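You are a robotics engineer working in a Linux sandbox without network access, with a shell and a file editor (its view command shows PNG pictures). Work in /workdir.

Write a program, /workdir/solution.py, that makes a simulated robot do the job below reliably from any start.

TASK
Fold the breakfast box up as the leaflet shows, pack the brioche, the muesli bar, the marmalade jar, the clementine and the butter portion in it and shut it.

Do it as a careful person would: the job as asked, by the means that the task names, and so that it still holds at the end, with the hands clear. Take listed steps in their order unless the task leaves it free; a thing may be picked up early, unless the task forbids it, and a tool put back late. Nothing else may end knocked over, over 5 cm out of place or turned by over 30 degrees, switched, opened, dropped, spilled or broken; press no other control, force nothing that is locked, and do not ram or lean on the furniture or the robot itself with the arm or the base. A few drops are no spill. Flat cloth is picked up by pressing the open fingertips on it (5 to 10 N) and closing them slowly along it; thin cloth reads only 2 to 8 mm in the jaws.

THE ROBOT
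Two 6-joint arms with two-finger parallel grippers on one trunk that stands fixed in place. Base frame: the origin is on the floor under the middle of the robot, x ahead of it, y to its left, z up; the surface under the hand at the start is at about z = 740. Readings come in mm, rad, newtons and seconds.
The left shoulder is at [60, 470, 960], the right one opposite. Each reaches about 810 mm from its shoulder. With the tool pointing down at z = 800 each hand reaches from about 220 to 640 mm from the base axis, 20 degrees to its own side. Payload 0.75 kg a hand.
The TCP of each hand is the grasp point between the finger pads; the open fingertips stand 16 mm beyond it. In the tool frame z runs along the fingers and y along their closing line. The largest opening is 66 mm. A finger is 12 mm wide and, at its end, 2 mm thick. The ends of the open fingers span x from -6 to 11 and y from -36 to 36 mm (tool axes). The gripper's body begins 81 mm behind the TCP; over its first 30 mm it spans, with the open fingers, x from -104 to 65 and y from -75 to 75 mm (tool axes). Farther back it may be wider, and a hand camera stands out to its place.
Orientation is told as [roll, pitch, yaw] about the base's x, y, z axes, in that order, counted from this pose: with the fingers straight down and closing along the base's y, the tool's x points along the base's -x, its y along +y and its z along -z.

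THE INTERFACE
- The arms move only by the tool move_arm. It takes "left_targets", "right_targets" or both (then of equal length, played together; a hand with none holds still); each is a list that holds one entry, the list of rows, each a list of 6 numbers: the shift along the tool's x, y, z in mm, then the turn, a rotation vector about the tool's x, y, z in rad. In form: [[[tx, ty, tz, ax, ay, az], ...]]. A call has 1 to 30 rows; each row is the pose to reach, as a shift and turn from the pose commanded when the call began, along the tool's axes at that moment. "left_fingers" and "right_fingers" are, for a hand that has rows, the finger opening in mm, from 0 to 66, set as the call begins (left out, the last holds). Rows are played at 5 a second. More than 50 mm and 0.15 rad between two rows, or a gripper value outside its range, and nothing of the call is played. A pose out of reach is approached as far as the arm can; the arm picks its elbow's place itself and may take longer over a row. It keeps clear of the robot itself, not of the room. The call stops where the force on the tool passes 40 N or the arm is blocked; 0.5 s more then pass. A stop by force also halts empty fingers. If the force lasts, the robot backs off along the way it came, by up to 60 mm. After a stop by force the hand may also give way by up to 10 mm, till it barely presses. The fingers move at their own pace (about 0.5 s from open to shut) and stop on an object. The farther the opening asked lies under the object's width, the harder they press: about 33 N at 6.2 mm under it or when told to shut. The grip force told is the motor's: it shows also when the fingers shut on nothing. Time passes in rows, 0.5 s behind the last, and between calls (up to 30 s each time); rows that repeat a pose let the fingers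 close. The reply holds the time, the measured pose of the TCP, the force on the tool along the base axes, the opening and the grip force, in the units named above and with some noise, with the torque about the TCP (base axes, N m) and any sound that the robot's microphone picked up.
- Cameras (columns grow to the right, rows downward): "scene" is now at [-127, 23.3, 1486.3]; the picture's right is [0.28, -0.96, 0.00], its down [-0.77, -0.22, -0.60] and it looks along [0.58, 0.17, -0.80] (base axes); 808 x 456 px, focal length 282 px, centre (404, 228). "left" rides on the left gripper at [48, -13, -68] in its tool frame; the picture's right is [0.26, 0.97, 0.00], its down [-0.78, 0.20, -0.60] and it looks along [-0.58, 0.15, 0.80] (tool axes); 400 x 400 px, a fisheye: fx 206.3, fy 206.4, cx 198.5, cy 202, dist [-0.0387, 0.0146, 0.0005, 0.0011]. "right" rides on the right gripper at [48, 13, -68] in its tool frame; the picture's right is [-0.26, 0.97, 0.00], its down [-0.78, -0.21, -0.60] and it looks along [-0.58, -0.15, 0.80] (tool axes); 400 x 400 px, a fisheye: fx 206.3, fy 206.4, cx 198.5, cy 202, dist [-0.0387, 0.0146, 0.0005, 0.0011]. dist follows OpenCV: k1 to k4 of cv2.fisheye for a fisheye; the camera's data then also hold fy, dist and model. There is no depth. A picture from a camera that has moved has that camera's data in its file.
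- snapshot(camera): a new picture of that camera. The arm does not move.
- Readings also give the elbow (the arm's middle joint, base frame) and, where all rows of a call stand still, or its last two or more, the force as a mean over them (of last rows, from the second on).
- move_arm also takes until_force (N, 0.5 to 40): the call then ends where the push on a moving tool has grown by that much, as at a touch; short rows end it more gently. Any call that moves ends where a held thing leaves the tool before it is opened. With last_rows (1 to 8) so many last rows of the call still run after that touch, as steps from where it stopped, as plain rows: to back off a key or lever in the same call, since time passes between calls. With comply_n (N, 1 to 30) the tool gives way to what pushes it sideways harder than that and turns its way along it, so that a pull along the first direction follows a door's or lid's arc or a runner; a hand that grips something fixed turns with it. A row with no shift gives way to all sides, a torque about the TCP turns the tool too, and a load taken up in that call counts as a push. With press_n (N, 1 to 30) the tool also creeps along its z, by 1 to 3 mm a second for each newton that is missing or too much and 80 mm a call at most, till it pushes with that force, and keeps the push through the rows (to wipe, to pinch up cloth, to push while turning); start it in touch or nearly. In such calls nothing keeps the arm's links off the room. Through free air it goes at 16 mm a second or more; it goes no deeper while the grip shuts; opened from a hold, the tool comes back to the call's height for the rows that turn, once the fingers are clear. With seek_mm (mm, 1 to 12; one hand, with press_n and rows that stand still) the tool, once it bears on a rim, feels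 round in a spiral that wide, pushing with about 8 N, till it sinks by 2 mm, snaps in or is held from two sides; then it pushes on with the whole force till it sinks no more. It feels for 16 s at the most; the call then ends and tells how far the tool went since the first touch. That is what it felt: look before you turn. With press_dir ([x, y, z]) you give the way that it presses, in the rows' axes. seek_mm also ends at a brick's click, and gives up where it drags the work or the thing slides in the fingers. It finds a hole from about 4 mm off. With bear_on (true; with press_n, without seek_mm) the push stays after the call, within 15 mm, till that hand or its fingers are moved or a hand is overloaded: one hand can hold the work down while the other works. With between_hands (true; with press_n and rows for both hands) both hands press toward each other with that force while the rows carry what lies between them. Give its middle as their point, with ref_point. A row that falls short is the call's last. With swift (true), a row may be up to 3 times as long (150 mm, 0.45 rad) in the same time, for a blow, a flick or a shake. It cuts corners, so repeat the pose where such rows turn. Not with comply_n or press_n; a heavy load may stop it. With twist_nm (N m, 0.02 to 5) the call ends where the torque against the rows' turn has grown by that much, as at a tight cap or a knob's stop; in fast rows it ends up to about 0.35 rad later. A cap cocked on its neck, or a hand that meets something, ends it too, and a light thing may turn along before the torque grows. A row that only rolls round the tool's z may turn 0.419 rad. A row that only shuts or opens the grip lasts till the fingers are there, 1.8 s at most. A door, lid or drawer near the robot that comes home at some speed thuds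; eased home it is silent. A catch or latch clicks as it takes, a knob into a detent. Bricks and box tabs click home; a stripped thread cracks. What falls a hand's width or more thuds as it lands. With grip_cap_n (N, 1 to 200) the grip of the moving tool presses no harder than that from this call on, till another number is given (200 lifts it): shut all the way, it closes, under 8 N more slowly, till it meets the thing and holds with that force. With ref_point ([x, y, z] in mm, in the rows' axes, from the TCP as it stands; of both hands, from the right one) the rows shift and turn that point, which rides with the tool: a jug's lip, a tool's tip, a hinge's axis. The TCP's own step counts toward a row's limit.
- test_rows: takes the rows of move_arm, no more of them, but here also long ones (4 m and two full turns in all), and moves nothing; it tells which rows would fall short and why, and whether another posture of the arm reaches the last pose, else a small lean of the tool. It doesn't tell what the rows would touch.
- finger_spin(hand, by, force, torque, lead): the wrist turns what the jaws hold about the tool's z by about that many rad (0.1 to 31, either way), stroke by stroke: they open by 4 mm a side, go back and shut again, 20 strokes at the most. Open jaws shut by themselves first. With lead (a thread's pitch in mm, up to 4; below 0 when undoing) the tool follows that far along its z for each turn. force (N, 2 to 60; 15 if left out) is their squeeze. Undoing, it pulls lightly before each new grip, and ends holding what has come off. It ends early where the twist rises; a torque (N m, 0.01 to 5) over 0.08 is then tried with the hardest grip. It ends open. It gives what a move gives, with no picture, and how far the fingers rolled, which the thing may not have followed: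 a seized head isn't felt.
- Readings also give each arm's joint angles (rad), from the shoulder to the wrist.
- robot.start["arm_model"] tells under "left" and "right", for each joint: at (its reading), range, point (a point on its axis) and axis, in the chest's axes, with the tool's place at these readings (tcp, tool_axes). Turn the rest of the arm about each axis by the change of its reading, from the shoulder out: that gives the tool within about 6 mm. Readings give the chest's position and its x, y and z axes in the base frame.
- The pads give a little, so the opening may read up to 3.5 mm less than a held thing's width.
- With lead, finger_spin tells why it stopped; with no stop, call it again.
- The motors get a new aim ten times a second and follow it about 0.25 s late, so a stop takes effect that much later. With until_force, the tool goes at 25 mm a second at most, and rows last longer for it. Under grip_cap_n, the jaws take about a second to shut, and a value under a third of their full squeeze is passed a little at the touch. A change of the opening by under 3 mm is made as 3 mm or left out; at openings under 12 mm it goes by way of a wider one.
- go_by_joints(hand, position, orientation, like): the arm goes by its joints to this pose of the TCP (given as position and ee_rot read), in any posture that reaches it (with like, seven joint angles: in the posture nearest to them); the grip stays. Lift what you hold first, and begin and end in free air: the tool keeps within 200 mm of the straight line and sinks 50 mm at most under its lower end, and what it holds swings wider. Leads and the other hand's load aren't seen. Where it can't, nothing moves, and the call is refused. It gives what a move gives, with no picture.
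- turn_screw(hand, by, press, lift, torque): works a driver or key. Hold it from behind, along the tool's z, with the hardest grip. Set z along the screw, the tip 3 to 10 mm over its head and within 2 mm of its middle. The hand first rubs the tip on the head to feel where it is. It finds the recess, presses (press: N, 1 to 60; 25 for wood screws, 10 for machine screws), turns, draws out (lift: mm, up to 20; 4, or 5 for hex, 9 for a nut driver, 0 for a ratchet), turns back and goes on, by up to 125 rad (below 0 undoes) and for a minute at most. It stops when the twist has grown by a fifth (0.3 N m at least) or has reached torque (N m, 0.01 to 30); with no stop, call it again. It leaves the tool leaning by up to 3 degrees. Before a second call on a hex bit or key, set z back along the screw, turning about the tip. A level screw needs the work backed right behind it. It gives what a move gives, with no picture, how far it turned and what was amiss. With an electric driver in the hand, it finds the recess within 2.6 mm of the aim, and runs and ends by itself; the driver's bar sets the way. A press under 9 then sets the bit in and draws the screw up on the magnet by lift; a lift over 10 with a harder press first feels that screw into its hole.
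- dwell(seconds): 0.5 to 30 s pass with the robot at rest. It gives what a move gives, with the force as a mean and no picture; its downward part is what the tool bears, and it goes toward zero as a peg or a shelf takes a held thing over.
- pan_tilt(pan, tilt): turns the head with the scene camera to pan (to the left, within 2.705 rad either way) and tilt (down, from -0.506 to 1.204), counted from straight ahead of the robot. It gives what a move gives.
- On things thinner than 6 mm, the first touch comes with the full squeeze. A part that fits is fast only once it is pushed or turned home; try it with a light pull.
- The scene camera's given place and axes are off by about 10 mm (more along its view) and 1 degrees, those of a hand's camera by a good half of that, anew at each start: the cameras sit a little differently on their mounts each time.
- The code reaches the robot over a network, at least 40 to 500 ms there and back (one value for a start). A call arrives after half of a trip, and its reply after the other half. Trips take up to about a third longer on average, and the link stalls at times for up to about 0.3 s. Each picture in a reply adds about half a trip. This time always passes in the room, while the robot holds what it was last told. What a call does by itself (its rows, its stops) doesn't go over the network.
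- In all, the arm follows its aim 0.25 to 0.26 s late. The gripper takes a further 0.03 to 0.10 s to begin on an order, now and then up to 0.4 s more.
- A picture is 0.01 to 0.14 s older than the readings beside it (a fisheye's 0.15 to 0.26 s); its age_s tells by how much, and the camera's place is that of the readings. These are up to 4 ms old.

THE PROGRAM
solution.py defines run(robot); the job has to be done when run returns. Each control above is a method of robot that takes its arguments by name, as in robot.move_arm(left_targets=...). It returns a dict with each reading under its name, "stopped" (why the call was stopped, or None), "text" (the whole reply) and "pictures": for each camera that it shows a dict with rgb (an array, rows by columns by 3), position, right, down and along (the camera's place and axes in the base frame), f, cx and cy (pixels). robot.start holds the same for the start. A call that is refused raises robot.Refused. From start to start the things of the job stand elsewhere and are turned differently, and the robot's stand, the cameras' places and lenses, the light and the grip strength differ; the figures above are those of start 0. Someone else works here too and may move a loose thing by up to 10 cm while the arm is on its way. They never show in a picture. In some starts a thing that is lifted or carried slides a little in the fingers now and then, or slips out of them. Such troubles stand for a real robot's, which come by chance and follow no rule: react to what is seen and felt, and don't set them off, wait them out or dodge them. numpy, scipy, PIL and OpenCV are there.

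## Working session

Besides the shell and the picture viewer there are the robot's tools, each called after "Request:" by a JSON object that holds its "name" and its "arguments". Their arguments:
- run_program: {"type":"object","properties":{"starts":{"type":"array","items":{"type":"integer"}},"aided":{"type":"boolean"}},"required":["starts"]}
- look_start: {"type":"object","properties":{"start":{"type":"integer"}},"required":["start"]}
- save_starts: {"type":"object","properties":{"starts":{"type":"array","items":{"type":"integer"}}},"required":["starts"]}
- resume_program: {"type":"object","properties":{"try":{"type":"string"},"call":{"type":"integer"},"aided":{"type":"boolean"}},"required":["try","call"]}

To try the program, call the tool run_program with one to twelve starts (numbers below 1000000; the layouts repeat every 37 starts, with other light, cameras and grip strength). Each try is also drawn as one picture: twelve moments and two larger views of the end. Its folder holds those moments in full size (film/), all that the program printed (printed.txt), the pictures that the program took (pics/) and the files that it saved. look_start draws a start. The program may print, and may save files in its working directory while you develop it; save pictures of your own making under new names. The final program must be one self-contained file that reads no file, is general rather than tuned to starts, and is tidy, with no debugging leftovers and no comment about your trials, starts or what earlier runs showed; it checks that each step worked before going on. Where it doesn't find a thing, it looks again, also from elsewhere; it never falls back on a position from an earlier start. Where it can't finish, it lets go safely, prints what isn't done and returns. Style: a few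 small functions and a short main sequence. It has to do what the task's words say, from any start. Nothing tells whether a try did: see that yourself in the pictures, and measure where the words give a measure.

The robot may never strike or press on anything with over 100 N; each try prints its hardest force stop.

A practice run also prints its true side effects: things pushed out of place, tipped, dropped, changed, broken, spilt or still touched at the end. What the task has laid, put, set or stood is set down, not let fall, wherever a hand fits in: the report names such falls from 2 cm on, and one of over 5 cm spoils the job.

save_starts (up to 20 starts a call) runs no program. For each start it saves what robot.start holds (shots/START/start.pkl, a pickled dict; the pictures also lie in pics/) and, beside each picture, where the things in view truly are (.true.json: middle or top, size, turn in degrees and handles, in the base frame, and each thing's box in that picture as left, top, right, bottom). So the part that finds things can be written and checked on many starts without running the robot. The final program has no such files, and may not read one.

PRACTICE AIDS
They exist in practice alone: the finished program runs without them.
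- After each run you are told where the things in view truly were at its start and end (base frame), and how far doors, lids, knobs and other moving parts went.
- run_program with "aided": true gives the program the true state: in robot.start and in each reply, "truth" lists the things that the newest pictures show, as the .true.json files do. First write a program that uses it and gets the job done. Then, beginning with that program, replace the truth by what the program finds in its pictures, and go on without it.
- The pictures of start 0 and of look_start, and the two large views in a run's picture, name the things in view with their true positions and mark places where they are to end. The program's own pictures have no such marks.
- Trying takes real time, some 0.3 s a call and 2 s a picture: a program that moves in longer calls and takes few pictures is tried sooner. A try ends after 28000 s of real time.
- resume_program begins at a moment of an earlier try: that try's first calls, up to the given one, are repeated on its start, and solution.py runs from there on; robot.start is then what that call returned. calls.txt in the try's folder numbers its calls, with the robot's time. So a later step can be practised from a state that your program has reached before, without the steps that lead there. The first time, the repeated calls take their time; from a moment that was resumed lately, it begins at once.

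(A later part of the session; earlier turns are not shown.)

```bash
cd /workdir; cat dev/p5_fold.py dev/p6_front.py
```

```text
# ---------------------------------------------------------------- plans: paths of a hand, given the box

def outward(name):
    """The signs of x and y in the part of the blank where this panel's crease lies."""
    return np.sign(PANELS[name][1])


def turning(box, name, hand, angles):
    return np.array([box.crease(name) @ bent(a) @ hand for a in angles])


def plan_slide(box):
    return np.array([box.frame @ pose((0, -70, CARD), DOWN)])


def plan_lift_ear(ear):
    """One fingertip stands at the ear's crease, the other takes its end by the edge, and the hand rolls."""
    x, y = outward(ear)
    return lambda box: turning(box, ear, across((28, -25 * x * y, 0.5), 3), range(0, 53, 4))


def plan_lever(ear):
    """The lifted ear, taken across its width, is the lever that gets its side off the table."""
    x, y = outward(ear)
    return lambda box: turning(box, PANELS[ear][0], across((29.4, 123 * x * y, 5.5)), range(0, 57, 4))


def plan_roll_side(side):
    """One fingertip stands in the crease, the other finger lies against the side's edge, and the hand rolls."""
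    return lambda box: turning(box, side, across((29 * np.cos(box.angles[side] * DEG) - 1, 0, 2.5)), range(0, 51, 5))


def plan_fold(name, hand, start, end):
    return lambda box: turning(box, name, hand, np.linspace(box.angles[name] if start is None else start, end, 25))


def plan_hold(name, hand):
    return lambda box: turning(box, name, hand, [box.angles[name]])


def plan_side(side):
    """The box is lifted on the way, so that a bent ear can pass the panel under it."""
    lifts = [pose(UP * z) for z in np.interp(np.linspace(88, 145, 25), (92, 120, 129, 136), (0, 10, 10, 0))]
    return lambda box: lifts @ plan_fold(side, gripping(36, 0, 180), 88, 145)(box)


def plan_ear(ear):
    x, y = outward(ear)
    return plan_fold(ear, gripping(34, -40 * x * y, 90 * x * y), None, 150)


# ---------------------------------------------------------------- handling the box

def arrive(job, arm, plan, opening, back=60, flip=None, look=True):
    """Brings a hand before the start of a plan, looks at the box from there and gives the path as it then is."""
    if flip is None:
        flip = FLIPS[np.argmax(job.room.eases(arm, plan(job.box)))]
    job.body.travel(arm, backed(plan(job.box)[0] @ flip, back), opening)
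    if look:
        job.look(arm)
    return plan(job.box) @ flip


def take_panel(job, arm, plan, flip=None, ranges={}):
    """Grips a panel by its faces at the start of a plan and gives the path."""
    for _ in range(3):
        path = arrive(job, arm, plan, 32, flip=flip)
        if job.body.move(arm, [backed(path[0], 30), path[0]], 12):
            job.body.grip(arm, 0, rows=1)
        if 1.0 < arm.opening < 14:
            return path
        rp(job.body, 'no card', arm)
        let_go(job, arm, 32)
        job.look(arm, ranges)
    raise Trouble("the fingers find no card")


def let_go(job, arm, opening=26, back=60):
    job.body.move(arm, [arm.aim, arm.aim, backed(arm.aim, back)], 15, opening, grip_cap_n=200)


def look_back(job, arm, ranges={}):
    """Looks at the box from a hand that has let go of it. If it hangs on a fingertip, it is lowered and rocked free."""
    box, clear = job.box, arm.aim
    for rock in (12, 16, 20):
        if job.look(arm, ranges):
            return
        job.body.move(arm, [raised(clear, -35) @ pose(R=ry(a * rock * DEG)) for a in (0, 1, -1, 1, -1, 0)] + [clear], 10); rp(job.body, 'ROCKED', arm)
        job.box = box
    job.look(arm, ranges)


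def place_box(job, tasks, handles, turns=range(-42, 29, 7), later={}):
    """Moves the box, by the best of these handles, to where the arms can do these tasks and later folds have room."""
    body, room, arm = job.body, job.room, job.body.right
    job.locate_food([job.view()])
    for _ in range(3):
        eases = [room.ease(arm, plan(job.box)) for plan in handles]
        plans = [plan for plan, ease in zip(handles, eases) if ease >= min(0.2, max(eases))]
        goal = room.best_frame(job.box, tasks + [(arm, *plans)], turns, later)
        clear_way(job, room.swept(job.box, goal, tasks))
        if np.allclose(goal, job.box.frame):
            return
        way = np.array([blend(job.box.frame, goal, t) for t in np.linspace(0, 1, 12)]) @ inv(job.box.frame)
        eases = [room.eases(arm, way @ plan(job.box)[0]) for plan in plans]
        best = np.argmax([min(e.max(), 1) for e in eases])
        hand = handles[plans[best]](job, arm, plans[best], FLIPS[np.argmax(eases[best])])[0]
        lift, force = (0, -8 * UP) if plans[best] is plan_slide else (2, 0 * UP)
        body.move(arm, [(raised(blend(job.box.frame, goal, t) @ inv(job.box.frame) @ hand, lift), force)
                        for t in np.linspace(0, 1, 6)], 10)
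        job.box.frame = goal
        let_go(job, arm, min(66, arm.opening + 22))
        look_back(job, arm)


def press_blank(job, arm, plan, flip):
    path = arrive(job, arm, plan, 50, flip=flip)
    job.body.move(arm, [backed(path[0], 15), path[0]], 10)
    return path


def lift_ear(job, ear):
    body, arm, press = job.body, job.body.right, -13 * UP
    for _ in range(6):
        path = arrive(job, arm, plan_lift_ear(ear), 66)
        crease = job.box.crease(ear)
        landing = pose(crease[:3, 0] * 3) @ path[0]
        body.move(arm, [raised(landing, 10)], free=True)
        body.move(arm, [landing, (landing, -4 * UP)], 4)
        path = raised(path, np.clip(arm.tip[2, 3] - landing[2, 3], -3, 4))
        rocking = [pose(-crease[:3, 0]) @ turn(path[0, :3, 3], crease[:3, 1], -a * DEG) @ path[0] for a in np.linspace(0.5, 3, 9)]
        body.move(arm, [(rocking[0], press)], 4)
        smooth = body.move(arm, [(T, press) for T in rocking], 4, 30, grip_cap_n=5); rp(body, 'pinch', arm)
        smooth &= body.move(arm, [(raised(T, i / 6), press * min(1, 1.6 - i / 10)) for i, T in enumerate(path[1:])], 4); rp(body, 'roll', arm)
        job.box.angles[ear] = 24 if arm.opening > 40 else 3
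        body.wait(2)
        body.move(arm, [raised(arm.aim, z) for z in (4, 6, 8)] + [raised(path[-5], 60)], 15, 66, grip_cap_n=200)
        look_back(job, arm, {ear: (0, 45)})
        if job.box.angles[ear] > 16:
            return
        press = press - UP * (2 if smooth else -3)
    raise Trouble(f"the {ear} doesn't come off the table")


def take_ear(job, arm, plan, flip=None):
    """Grips a lifted ear across its width at the start of a plan and gives the path."""
    for _ in range(3):
        path = arrive(job, arm, plan, 66, 70, flip)
        job.body.move(arm, [backed(path[0], 45), path[0]], 10)
        job.body.grip(arm, 30, 14, rows=4)
        if arm.opening > 36:
            return path
        let_go(job, arm, 66)
    raise Trouble("the fingers find no ear")


def lever_side(job, ear):
    body, arm, side = job.body, job.body.right, PANELS[ear][0]
    for _ in range(4):
        if job.box.angles[ear] <= 16:
            lift_ear(job, ear)
        place_box(job, [(arm, plan_roll_side(side)), (arm, plan_side(side))], {plan_lever(ear): take_ear})
        path = take_ear(job, arm, plan_lever(ear))
        body.move(arm, [(T, -3 * UP) for T in path], 6)
        body.wait(3)
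        job.box.angles[side] = 27
        away = raised(backed(path[-1], 3), 2)
        body.move(arm, [away] * 4 + [backed(away, 45), backed(path[4], 80)], 12, 66, grip_cap_n=200)
        look_back(job, arm, {side: (0, 45), ear: (-10, 45)})
        if job.box.angles[side] > 14:
            return
    raise Trouble(f"the {side} side doesn't come off the table")


def flatten_ear(job, ear):
    """Pushes the lever back in line with its side, where it won't jam."""
    body, arm, (x, y) = job.body, job.body.right, outward(ear)
    R = (job.box.crease(PANELS[ear][0]) @ across((0, 0, 0), -15))[:3, :3]
    path = arrive(job, arm, lambda box: np.array([pose(apply(box.crease(ear) @ bent(a), (45, -22 * x * y, 1.5)), R)
                                                  for a in (45, 20, -8)]), 0, 20, look=False)
    body.move(arm, list(path), 6); rp(body, 'poke', arm)
    body.wait(2)
    body.move(arm, [path[0], backed(path[0], 40)])
    job.box.angles[ear] = 6


def roll_side(job, side):
    body, arm = job.body, job.body.right
    for _ in range(6):
        angle, span = job.box.angles[side], 58 * np.cos(job.box.angles[side] * DEG)
        if angle > 46:
            return
        path = arrive(job, arm, plan_roll_side(side), min(66, span + 16), 75)
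        body.move(arm, [backed(path[0], 15), (path[0], -3 * UP)], 8)
        body.grip(arm, span - 5, 12)
        body.move(arm, [(T, -6 * UP) for T in path], 5); rp(body, 'rolled', arm)
        body.wait(3)
        job.box.angles[side] = rest = 0.62 * (angle + 41)
        body.move(arm, list(path[max(1, round((rest - angle) / 5)):][::-1]), 8)
        let_go(job, arm, min(66, span + 16), 75)
        look_back(job, arm, {side: (10, 70)})
    raise Trouble(f"the {side} side doesn't come up")


def crease_side(job, side):
    """Bends a side far inward and holds it there, so that it springs back to about upright."""
    body, arm = job.body, job.body.right
    for enough in (81, 79, 75):
        roll_side(job, side)
        path = arrive(job, arm, plan_side(side), 52)
        start = pose(apply(job.box.crease(side) @ bent(job.box.angles[side]), (36, 0, 0)), path[0, :3, :3])
        body.move(arm, [backed(start, 40), start], 12)
        body.move(arm, [blend(start, path[0], t) for t in np.linspace(0, 1, 7)], 12, 0, grip_cap_n=10)
        body.grip(arm, 0, rows=1); rp(body, 'shut', arm)
        if body.move(arm, [(T, -2 * max(0, i - 20) * UP) for i, T in enumerate(path)], 10):
            body.wait(5); rp(body, 'low', arm)
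        body.move(arm, list(path[::-2]), 10)
        let_go(job, arm)
        job.box.angles.update({side: 86, side + " front ear": -5, side + " back ear": -5})
        job.look(arm, {side: (40, 100)})
        if job.box.angles[side] > enough:
            return
    raise Trouble(f"the {side} side doesn't stay up")


def side_handles(*sides):
    return {plan_hold(side, gripping(38, 0, 180)): take_panel for side in sides}


def raise_side(job, ears):
    """Raises the side that has the handiest of these ears, or the one that is already begun."""
    def merit(ear):
        begun = max(job.box.angles[ear], job.box.angles[PANELS[ear][0]]) > 14
        return begun, min(1, job.room.ease(job.body.right, plan_lift_ear(ear)(job.box)))
    ear = max(ears, key=merit)
    side = PANELS[ear][0]
    if job.box.angles[side] <= 14:
        lever_side(job, ear); mark(job, 'flatten ' + side)
        flatten_ear(job, ear)
    crease_side(job, side)
    job.creased.append(side)


def raise_sides(job):
    arm = job.body.right
    if max(job.box.angles.values()) <= 14:
        place_box(job, [(arm, *map(plan_lift_ear, EARS))], {plan_slide: press_blank}, place_of(job.box.frame)[2:])
    if not job.creased:
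        raise_side(job, EARS)
    second = "far" if "near" in job.creased else "near"
    ears = [ear for ear in EARS if second in ear]
    place_box(job, [(arm, *map(plan_lift_ear, ears)), (arm, *map(plan_lever, ears)), (arm, plan_roll_side(second)),
                    (arm, plan_side(second))], side_handles(*job.creased))
    raise_side(job, ears)


def plan_pin(box):
    """The left fingertips come down on the end of the blank."""
    return np.array([box.crease("front") @ across((100, 0, z), 48) @ pose(R=rz(90 * DEG)) for z in (15, 5)])


def crease_panel(job, name, plan, seconds, rest):
    """Overbends a panel and holds it, so that it springs back to about this angle."""
    body, arm = job.body, job.body.right
    if name in job.creased:
        return
    for _ in range(3):
        path = take_panel(job, arm, plan, ranges={name: (-12, 92)})
        held = body.move(arm, list(path), 12); rp(body, 'over', arm)
        if held:
            body.wait(seconds)
            body.move(arm, list(path[round(14 * (1 - max(0, job.box.angles[name]) / rest)):][::-1]), 12)
            held = arm.opening > 1.0
        job.box.angles[name] = rest
        let_go(job, arm)
        if held:
            return job.creased.append(name)
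        job.look(arm, {name: (-12, 92)})
    raise Trouble(f"the {name} doesn't stay folded")


def fold_ears(job):
    body, left, right = job.body, job.body.left, job.body.right
    place_box(job, [(left, plan_pin)] + [(right, plan_ear(ear)) for ear in EARS], side_handles("near", "far"))
    body.retire(right)
    pin = arrive(job, left, plan_pin, 50, 40, look=False)
    body.move(left, [*pin, (pin[1], -9 * UP)], 10)
    for ear in EARS:
        crease_panel(job, ear, plan_ear(ear), 4, 87)
    let_go(job, left, 50, 90)
    body.retire(left)


# ---------------------------------------------------------------- the front wall

LATCHED = {"front": 90, "top": 90, "inner": 90, "far": 89, "near": 89, "far front ear": 90, "near front ear": 90}
SPRUNG = {"front": 51, "top": 43, "inner": 69, "far": 85, "near": 85, "far front ear": 86, "near front ear": 86}
UNFOLDED = {**SPRUNG, "front": 0, "top": 0, "inner": 0}


def rocked(box, angle):
    """The box with its front lifted, while the end of its lid stays on the table."""
    return Box(box.frame @ turn(np.array([0, -388, 0]), (1, 0, 0), angle * DEG), box.angles)


def ploughing(box, front, over, opening):
    """The left hand and its force where one fingertip has raised the front wall and bent the inner wall over."""
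    tip = (-2, 0, 58) + apply(bent(90 + over / 2), (6.9, 0, 0)) + apply(bent(90 + over), (35, 0, -1.5))
    force = -np.interp(over, (0, 18, 45, 70, 126), (1.5, 3, 2, 0.5, 0)), 0, -np.interp(over, (0, 60, 126), (0, 4, 7))
    lean, crease = np.interp(front + over, (24, 90, 180, 216, 250), (46, 42, 18, 4, -6)), box.crease("front")
    hand = across(apply(bent(front - 90), tip + (0, 50, 0)), lean, -np.interp(lean, (0, 15, 30, 45), (38, 33, 22, 5)))
    return crease @ hand @ pose((0, opening / 2, 0)), (crease @ bent(front - 90))[:3, :3] @ force


def plan_plough(box):
    return np.array([ploughing(box, min(a, 90), max(0, a - 90), 50 * (a > 80))[0] for a in range(24, 241, 12)])


def plan_steady(box):
    """The right hand rocks the box by its near side, sets it down and holds that side all but upright."""
    return np.array([rocked(box, rock).crease("near") @ bent(lean) @ gripping(38, 65, 195)
                     for rock, lean in ((0, box.angles["near"]), (8, 72), (1, 76), (0, 86))])


def plan_press(y):
    """The right fingertips come down on the ridge of the doubled wall, the lower one near its inner edge."""
    R = ry(-3 * DEG) @ rz(13 * DEG) @ rx(-3 * DEG) @ DOWN
    return lambda box: np.array([box.crease("front") @ pose((-2, y, z), R) for z in (80, 63)])


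def roll_front(job):
    """Raises the front wall, rolls the inner wall over the ears and pinches both. Gives the left hand's pose."""
    body, left, right = job.body, job.body.left, job.body.right
    steady = take_panel(job, right, plan_steady)
    box, flip = job.box, FLIPS[np.argmax(job.room.eases(left, plan_plough(job.box)))]
    front, over = max(24, box.angles["front"] - 12), max(0, box.angles["top"] + box.angles["inner"] - 25)
    body.move(right, [steady[1 if front < 30 else 3]], 10)
    start = ploughing(box, front, over, 62 * (over > 0))[0] @ flip
    body.travel(left, backed(start, 50), 62 * (over > 0))
    body.move(left, [start], 10)
    body.move(right, [steady[2 if front < 30 else 3]], 6)
    stages = [([(a, over) for a in np.linspace(front, 82, 10)], 62 * (over > 0))]
    for low, high, opening in ((0, 80, 62), (80, 115, 50), (115, 140, 40), (140, 160, 28)):
        stages.append(([(90, max(a, over)) for a in range(low, high, 4)], opening))
    for angles, opening in stages:
        pushes = [(T @ flip, force) for T, force in (ploughing(box, *a, opening) for a in angles)]
        holds = [(steady[3], -7 * UP - force * (1, 1, 0)) for _, force in pushes]
        body.together({left: pushes, right: holds}, 5, {left: opening}); st(job, opening, left)
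    for _ in range(4):
        hold = box.crease("front") @ across((1 - left.opening / 2, 50, 24), 0, -38) @ flip
        body.move(left, [(hold, -5 * UP)] * 8, 5, 0); st(job, 'full', left)
    return hold


def bear_down(body, arm, T, reading):
    """Presses down at a pose ever harder, till the force reads this much. Tells whether the hand stayed on."""
    force = 8
    for rows in (2, 2, 2, 2, 4, 12):
        stopped = not body.move(arm, [(T, -force * UP)] * rows, 4); rp(body, 'bear %d' % force, arm)
        if arm.tip[2, 3] < T[2, 3] - 15:
            return False
        if stopped:
            break
        force += np.clip(0.6 * (reading - np.linalg.norm(arm.force)), 0, 12)
    return True


def reach_ridge(job, y):
    above, ridge = arrive(job, job.body.right, plan_press(y), 30, 25)
    job.body.move(job.body.right, [above], 5, free=True)
    return ridge


def seat_front(job, y):
    """Presses the latched wall home and keeps it there a while, so that it stays."""
    for _ in range(3):
        ridge = reach_ridge(job, y)
        pressed = bear_down(job.body, job.body.right, ridge, 30)
        st(job, 'seated', job.body.right)
        job.body.move(job.body.right, [ridge, backed(ridge, 60)], 15)
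        if pressed:
            return


def latch_front(job, hold):
    """Presses the ridge down while the left fingers keep the walls together. Tells whether the tabs clicked."""
    body, left, right = job.body, job.body.left, job.body.right
    job.box, body.clicked = job.box.folded(LATCHED), False
    ridge = reach_ridge(job, -75)
    for _ in range(4):
        body.move(left, [hold] * 6, 5, 0, grip_cap_n=6); st(job, 'soft', left)
        if not bear_down(body, right, ridge, 34):
            body.move(right, [ridge, backed(ridge, 40)], 15)
            ridge = reach_ridge(job, -75)
            continue
        st(job, 'borne', right)
        body.grip(left, 13, rows=15); st(job, 'o13', left)
        if body.clicked:
            break
    body.move(left, [hold] * 3 + [raised(hold, 70)], 10, 24); st(job, 'out', left)
    body.retire(left); st(job, 'gone', right)
    body.move(right, [ridge, backed(ridge, 60)], 15)
    return body.clicked


def front_holds(job):
    """Looks whether the front wall is latched, has sprung open or was missed."""
    views = [job.view(job.body.right), job.view()]
    job.box = likeliest([fit_box(job.box.folded(state), views, {}, (12, 6, 3)) for state in (LATCHED, SPRUNG, UNFOLDED)], views)
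    return job.box.angles["front"] > 80


def fold_front(job):
    left, right = job.body.left, job.body.right
    for _ in range(3):
        place_box(job, [(left, plan_plough), (right, plan_steady), (right, plan_press(-75)), (right, plan_press(40))],
                  side_handles("far", "near"))
        hold = roll_front(job)
        let_go(job, right)
        if 6 < left.opening < 14 and latch_front(job, hold):
            seat_front(job, 40)
            seat_front(job, -40)
        else:
            let_go(job, left, 66, 80)
            job.body.retire(left)
        if front_holds(job):
            return
        job.look(right, {"near": (50, 95), "inner": (-40, 100), "front": (0, 90)})
    raise Trouble("the front wall doesn't latch")
```

```bash
cd /workdir; cat dev/dbg.py; cat dev/aid.py; ls runs | tail -15; grep -n "blocked\|stop" runs/122_start53/calls.txt | head; head -5 runs/122_start53/calls.txt | cut -c1-400
```

```text
# ---- debugging aids
import pickle, json
np.set_printoptions(suppress=True, precision=1, linewidth=200)
SHORT = {'left side':'far','right side':'near','left front ear':'farFE','right front ear':'nearFE','left back ear':'farBE','right back ear':'nearBE','front wall':'front','wall top':'top','inner wall':'inner','back wall':'back','lid':'lid','left lid wing':'farW','right lid wing':'nearW','lid flap':'flap'}
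def tbox(truth):
    t = [t for t in truth if t['name'] == 'breakfast box'][0]
    B = pose((t['centre'][0], t['centre'][1], 740), rz((t['yaw'] - 180) * DEG))
    H = {SHORT[x['name'][14:]]: x for x in truth if x['name'][14:] in SHORT}
    P = [((0, 0), t['centre'])] + [(FLAT[k], x['centre']) for k, x in H.items() if k in FLAT and x['centre'][2] < 746]
    if len(P) > 2:
        f = lambda d: np.r_[np.concatenate([(apply(B @ pose((d[0], d[1], 0), rz(d[2] * DEG)), (*p, 0)) - c)[:2] for p, c in P]), d[2]]
        d = least_squares(f, np.zeros(3), loss='cauchy').x
        B = B @ pose((d[0], d[1], 0), rz(d[2] * DEG))
    return B
FLAT = dict(far=(130.5, 0), near=(-130.5, 0), front=(0, 125.6), back=(0, -125.6), lid=(0, -246.1), flap=(0, -362.7))
def tang(b, k): return ([t['now'] for t in b.reply['truth'] if SHORT.get(t['name'][14:]) == k] + [np.nan])[0]
_seen = {}
def tstate(truth):
    o = ''
    for t in truth or []:
        n = t['name'][14:]
        if t['name'] == 'breakfast box': o += f"box{[int(c) for c in t['centre']]} {(t['yaw'])%360-180:.0f} t{t['tilt']} "
        if n in SHORT and abs(t['now'] - _seen.get(n, 0)) > 1.5: _seen[n] = t['now']; o += f"{SHORT[n]}={t['now']:.0f} "
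    return o
def say(b, tag, arm, B):
    r = b.reply; x = [l for l in r['text'].split('\n') if not l.startswith(('left_', 'right_', 'chest', 'head', 'time_s', 'left joints', 'right joints', 'stops so'))]
    print(f"{tag:8s} tip{apply(inv(B), arm.tip[:3, 3])} aim{apply(inv(B), arm.aim[:3, 3])} F{(B[:3,:3].T @ arm.force).round(0)} o{arm.opening} g{r[arm.name + '_finger_force']} | {tstate(r.get('truth'))}", *x)
def felt(a):
    e = a.joints(a.told) - a.q - a.lead(a.goal); w = 1 / np.array([3, 20, 10, 4, 4, 4])
    A = np.array([a.strain_for(a.q, f) for f in np.eye(3)]).T
    return np.linalg.lstsq(A * w[:, None], e * w, rcond=None)[0]
OFFS = {12: ([-33.8, -2.0, -6.0, 65.3, 43.7, -36.2], [-6.7, -14.1, 17.2, 44.0, -31.2, -35.6]), 26: ([11.8,12.7,-10.5,-54.2,12.2,-47.0], [-7.0,1.6,-10.9,19.2,18.9,-8.0])}
def setup(robot, n):
    b = Body(Counting(robot)); b.left.offsets, b.right.offsets = np.array(OFFS[n]) / 1000
    return b, b.left, b.right
_play = Body.play
def _play2(self, *a, **k):
    ok = _play(self, *a, **k)
    if not ok: print('  !!', *[l[:160] for l in self.reply['text'].split('\n') if 'reach' in l or 'stopped' in l])
    return ok
Body.play = _play2
LONG = dict(farFE='far front ear', nearFE='near front ear', farBE='far back ear', nearBE='near back ear', farW='far wing', nearW='near wing')
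_ang = {}; _last = [None]
def truebox(b, look=None):
    tr = b.robot.snapshot(camera=look)['truth'] if look else b.reply['truth']
    _last[0] = tr
    for t in tr:
        k = SHORT.get(t['name'][14:])
        if k: _ang[LONG.get(k, k)] = t['now']
    return Box(tbox(tr), {**dict.fromkeys(PANELS, 0.0), **_ang})
def rp(b, tag, arm):
    e = arm.tip[:3, 3] - arm.aim[:3, 3]
    snd = [l for l in b.reply['text'].split('\n') if 'heard' in l]
    print(tag, f"e{e.round().astype(int)} F{arm.force.round().astype(int)} o{arm.opening:.0f}", tstate(b.reply.get('truth')), *snd)
NCALL = [0]
class Counting:
    def __init__(s, r): s.r = r
    def __getattr__(s, k):
        v = getattr(s.r, k)
        if k in ('start', 'Refused'): return v
        NCALL[0] += 1; return v

import time
SIZES = {'brioche': (115, 52, 34), 'muesli bar': (115, 33, 18), 'marmalade jar': (40, 40, 40), 'clementine': (52, 52, 38), 'butter portion': (44, 32, 16)}
class TF:
    def __init__(s, t): s.frame, s.size = pose(t['centre'], rz(t['yaw'] * DEG)), np.array(SIZES[t['name']], float)
_best = Room.best_frame
def _best2(self, box, tasks, *a):
    t = time.time(); F = _best(self, box, tasks, *a); B = Box(F, box.angles)
    print('frame', place_of(F).round(), 'foot %.1f' % self.footing(box, F[None])[0], [float(round(max(self.ease(a, p(B)) for p in ps), 1)) for a, *ps in tasks], '%.0fs' % (time.time() - t))
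    return F
Room.best_frame = _best2
def adopt(arm, T, force):
    T = T @ max(FLIPS, key=lambda f: (T @ f)[:3, 0] @ arm.tip[:3, 0])
    q = arm.joints_for(T); arm.rows([(q, arm.strain_for(q, force))]); return T
import builtins, traceback, copy
LOG = []; _out = []
def logto():
    f = open('log.txt', 'w', buffering=1); globals()['print'] = lambda *a, **k: builtins.print(*a, file=f, **k)
def pack_view(v):
    return dict({k: x for k, x in v.lens.items() if k != 'rgb'}, png=cv2.imencode('.png', np.asarray(v.lens['rgb']))[1]), v.frame
def unpack_view(p): return View(dict(p[0], rgb=cv2.imdecode(p[0]['png'], 1)), p[1])
_truths = []
def _picture(self, camera):
    r = self.robot.snapshot(camera=camera); _truths.append(r.get('truth') or []); return r['pictures'][camera]
Body.picture = _picture
def true_now(job):
    tr = list({t['name']: t for t in sum(_truths[-2:], [])}.values())
    for t in tr:
        k = SHORT.get(t['name'][14:])
        if k: _ang[LONG.get(k, k)] = t['now']
    F = job.gauge @ tbox(tr) if any(t['name'] == 'breakfast box' for t in tr) else job.box.frame
    return tr, Box(F, {**dict.fromkeys(PANELS, 0.0), **_ang})
_look = Job.look; _view = Job.view; _views = []
def _view2(self, *a, **k):
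    v = _view(self, *a, **k); _views.append(v); del _views[:-2]; return v
Job.view = _view2
AIDED = [False]
def _look2(job, arm, *a, **k):
    pred = (job.box.frame, dict(job.box.angles)); ok = _look(job, arm, *a, **k)
    if not _truths[-1]: print('  look', NCALL[0], place_of(job.box.frame), {n: round(x) for n, x in job.box.angles.items() if abs(x - pred[1][n]) > 2}, ok); return ok
    tr, box = true_now(job); vis = {LONG.get(SHORT[t['name'][14:]], SHORT[t['name'][14:]]) for t in tr if t['name'][14:] in SHORT}
    LOG.append(dict(n=NCALL[0], arm=arm.name, views=[pack_view(v) for v in _views], pred=pred, args=a, true=(box.frame, dict(box.angles)), got=(job.box.frame, dict(job.box.angles)), truth=tr))
    dp = place_of(job.box.frame) - place_of(box.frame); da = {n: (round(job.box.angles[n]), round(box.angles[n])) for n in vis if n not in ('top', 'inner') and abs(job.box.angles[n] - box.angles[n]) > 7}
    print('  look', NCALL[0], tstate(tr), *(['ERR', dp, da] if da or (abs(dp) > (5, 5, 1.5)).any() else []))
    if not ok: print('  !! poor fit')
    return ok
Job.look = _look2
MARKS = {}
def mark(job, name):
    print('==', name, NCALL[0], 't=%.0f' % job.body.reply['time_s'])
    MARKS[name] = copy.deepcopy(dict(n=NCALL[0], arms=[vars(a) for a in job.body.arms], box=(job.box.frame, job.box.angles), head=job.head, gauge=job.gauge, ang=_ang,
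                       room=(job.room.leaflet, job.room.table), food={f.name: (f.frame, f.packed) for f in job.room.food}))
def restore(robot, blob):
    import base64; s = min(pickle.loads(base64.b64decode(blob)), key=lambda s: sum(np.abs(a['reading'][:3, 3] - robot.start[a['name'] + '_position']).sum() for a in s['arms'])); job = Job(Counting(robot)); NCALL[0] = s['n']
    for a, v in zip(job.body.arms, s['arms']): vars(a).update(v); a.read(robot.start)
    job.box, job.head, job.gauge, job.room = Box(*s['box']), s['head'], s['gauge'], Room(*s['room']); _ang.update(s['ang'])
    for f in job.room.food:
        F, p = s['food'].get(f.name, (None, False)); f.frame, f.packed = (F, p) if isinstance(p, bool) else (lying(place_of(F)), False)
    return job
def begin(robot):
    logto()
    if 'STATE' in globals(): return restore(robot, STATE)
    job = Job(Counting(robot)); assert attempt(job, Job.survey); job.gauge = np.eye(4)
    job.truth0 = tr = list({t['name']: t for t in sum(_truths, [])}.values())
    if tr:
        job.gauge = job.box.frame @ inv(tbox(tr))
        print('cal', place_of(job.box.frame) - place_of(tbox(tr)), *[(a.offsets * 1000).round() for a in job.body.arms], place_of(job.room.leaflet), place_of(job.room.table))
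    return job
def steps(job, *ss):
    try:
        for step in ss: mark(job, step.__name__); assert attempt(job, step)
        mark(job, 'end')
    except Exception:
        print(traceback.format_exc()[-700:])
    d = dict(log=LOG, flog=FLOG, marks=MARKS, cal=[(a.offsets, a.mount) for a in job.body.arms], head=job.head, room=(job.room.leaflet, job.room.table), gauge=job.gauge)
    if hasattr(job, 'shots'): d.update(survey=[pack_view(job.scene)] + [pack_view(s[0]) for a in job.shots for s in job.shots[a]], qs=[s[1:] for a in job.shots for s in job.shots[a]], truth0=job.truth0)
    pickle.dump(d, open('log.pkl', 'wb'))
def st(job, tag, arm):
    if not job.body.reply.get('truth'): return rp(job.body, tag, arm)
    b = job.body; tr = b.reply['truth']; C = inv(Box(job.gauge @ tbox(tr)).crease('front'))
    h = apply(C, apply(arm.tip, [(0, s * arm.opening / 2, 0) for s in (-1, 1)])); h = h[np.argsort(-h[:, 0])]
    print(tag, 'out', h[0, ::2].round(), 'in', h[1, ::2].round(), 'o%.0f' % arm.opening, 'e', (C[:3, :3] @ (arm.tip - arm.aim)[:3, 3]).round(), 'F', C[:3, :3] @ felt(arm), 'box', apply(C, job.box.crease('front')[:3, 3])[:2].round(),
          *['%s%.0f' % (k[0] + k[-2:] * ('E' in k), tang(b, k)) for k in ('front', 'top', 'inner', 'far', 'farFE', 'near', 'nearFE')], *[l for l in b.reply['text'].split('\n') if 'heard' in l])
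FLOG = []
def dbg_food(job, food, view, frame, c):
    t = [t for t in _truths[-1] + (sum(_truths, []) if NCALL[0] < 40 else []) if t['name'] == food.name]; e = None
    if t:
        e = place_of(frame) - place_of(getattr(job, 'gauge', np.eye(4)) @ pose(t[0]['centre'], rz(t[0]['yaw'] * DEG))); e[2] = 0 if food.round else (e[2] + 90) % 180 - 90
    if not FLOG or FLOG[-1]['id'] != (id(view), NCALL[0]): FLOG.append(dict(id=(id(view), NCALL[0]), n=NCALL[0], view=pack_view(view), truth=_truths[-1], box=(job.box.frame, dict(job.box.angles)), name=food.name))
    if not view.distant or c < 0.35 or (t and np.abs(e).max() > 10): print('  food', NCALL[0], food.name[:4], 'S' if view.distant else 'H', '%.2f' % c, place_of(frame).round() if e is None else e)
def fp(job, tag, arm, food):
    t = [t for t in job.body.reply.get('truth') or [] if t['name'] == food.name]; o = ''
    if t: c = apply(job.gauge, t[0]['centre']); o = 'hand%s box%s yaw%.0f tilt%s' % (apply(inv(arm.tip), c).round(), apply(inv(job.box.frame), c).round(), (t[0]['yaw'] - place_of(job.box.frame)[2] + 90) % 180 - 90, t[0]['tilt'])
    rp(job.body, '%s %s g%.1f' % (tag, o, job.body.reply[arm.name + '_finger_force']), arm)
def keep(job, shots, scene): job.shots, job.scene = shots, scene
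119_start7
120_start27
121_start27
122_start37
122_start38
122_start41
122_start42
122_start43
122_start45
122_start48
122_start50
122_start51
122_start53
122_start55
122_start61
1 3.9 s move_arm
2 5.1 s pan_tilt
3 6.4 s dwell
4 6.6 s snapshot
5 9.6 s move_arm
```

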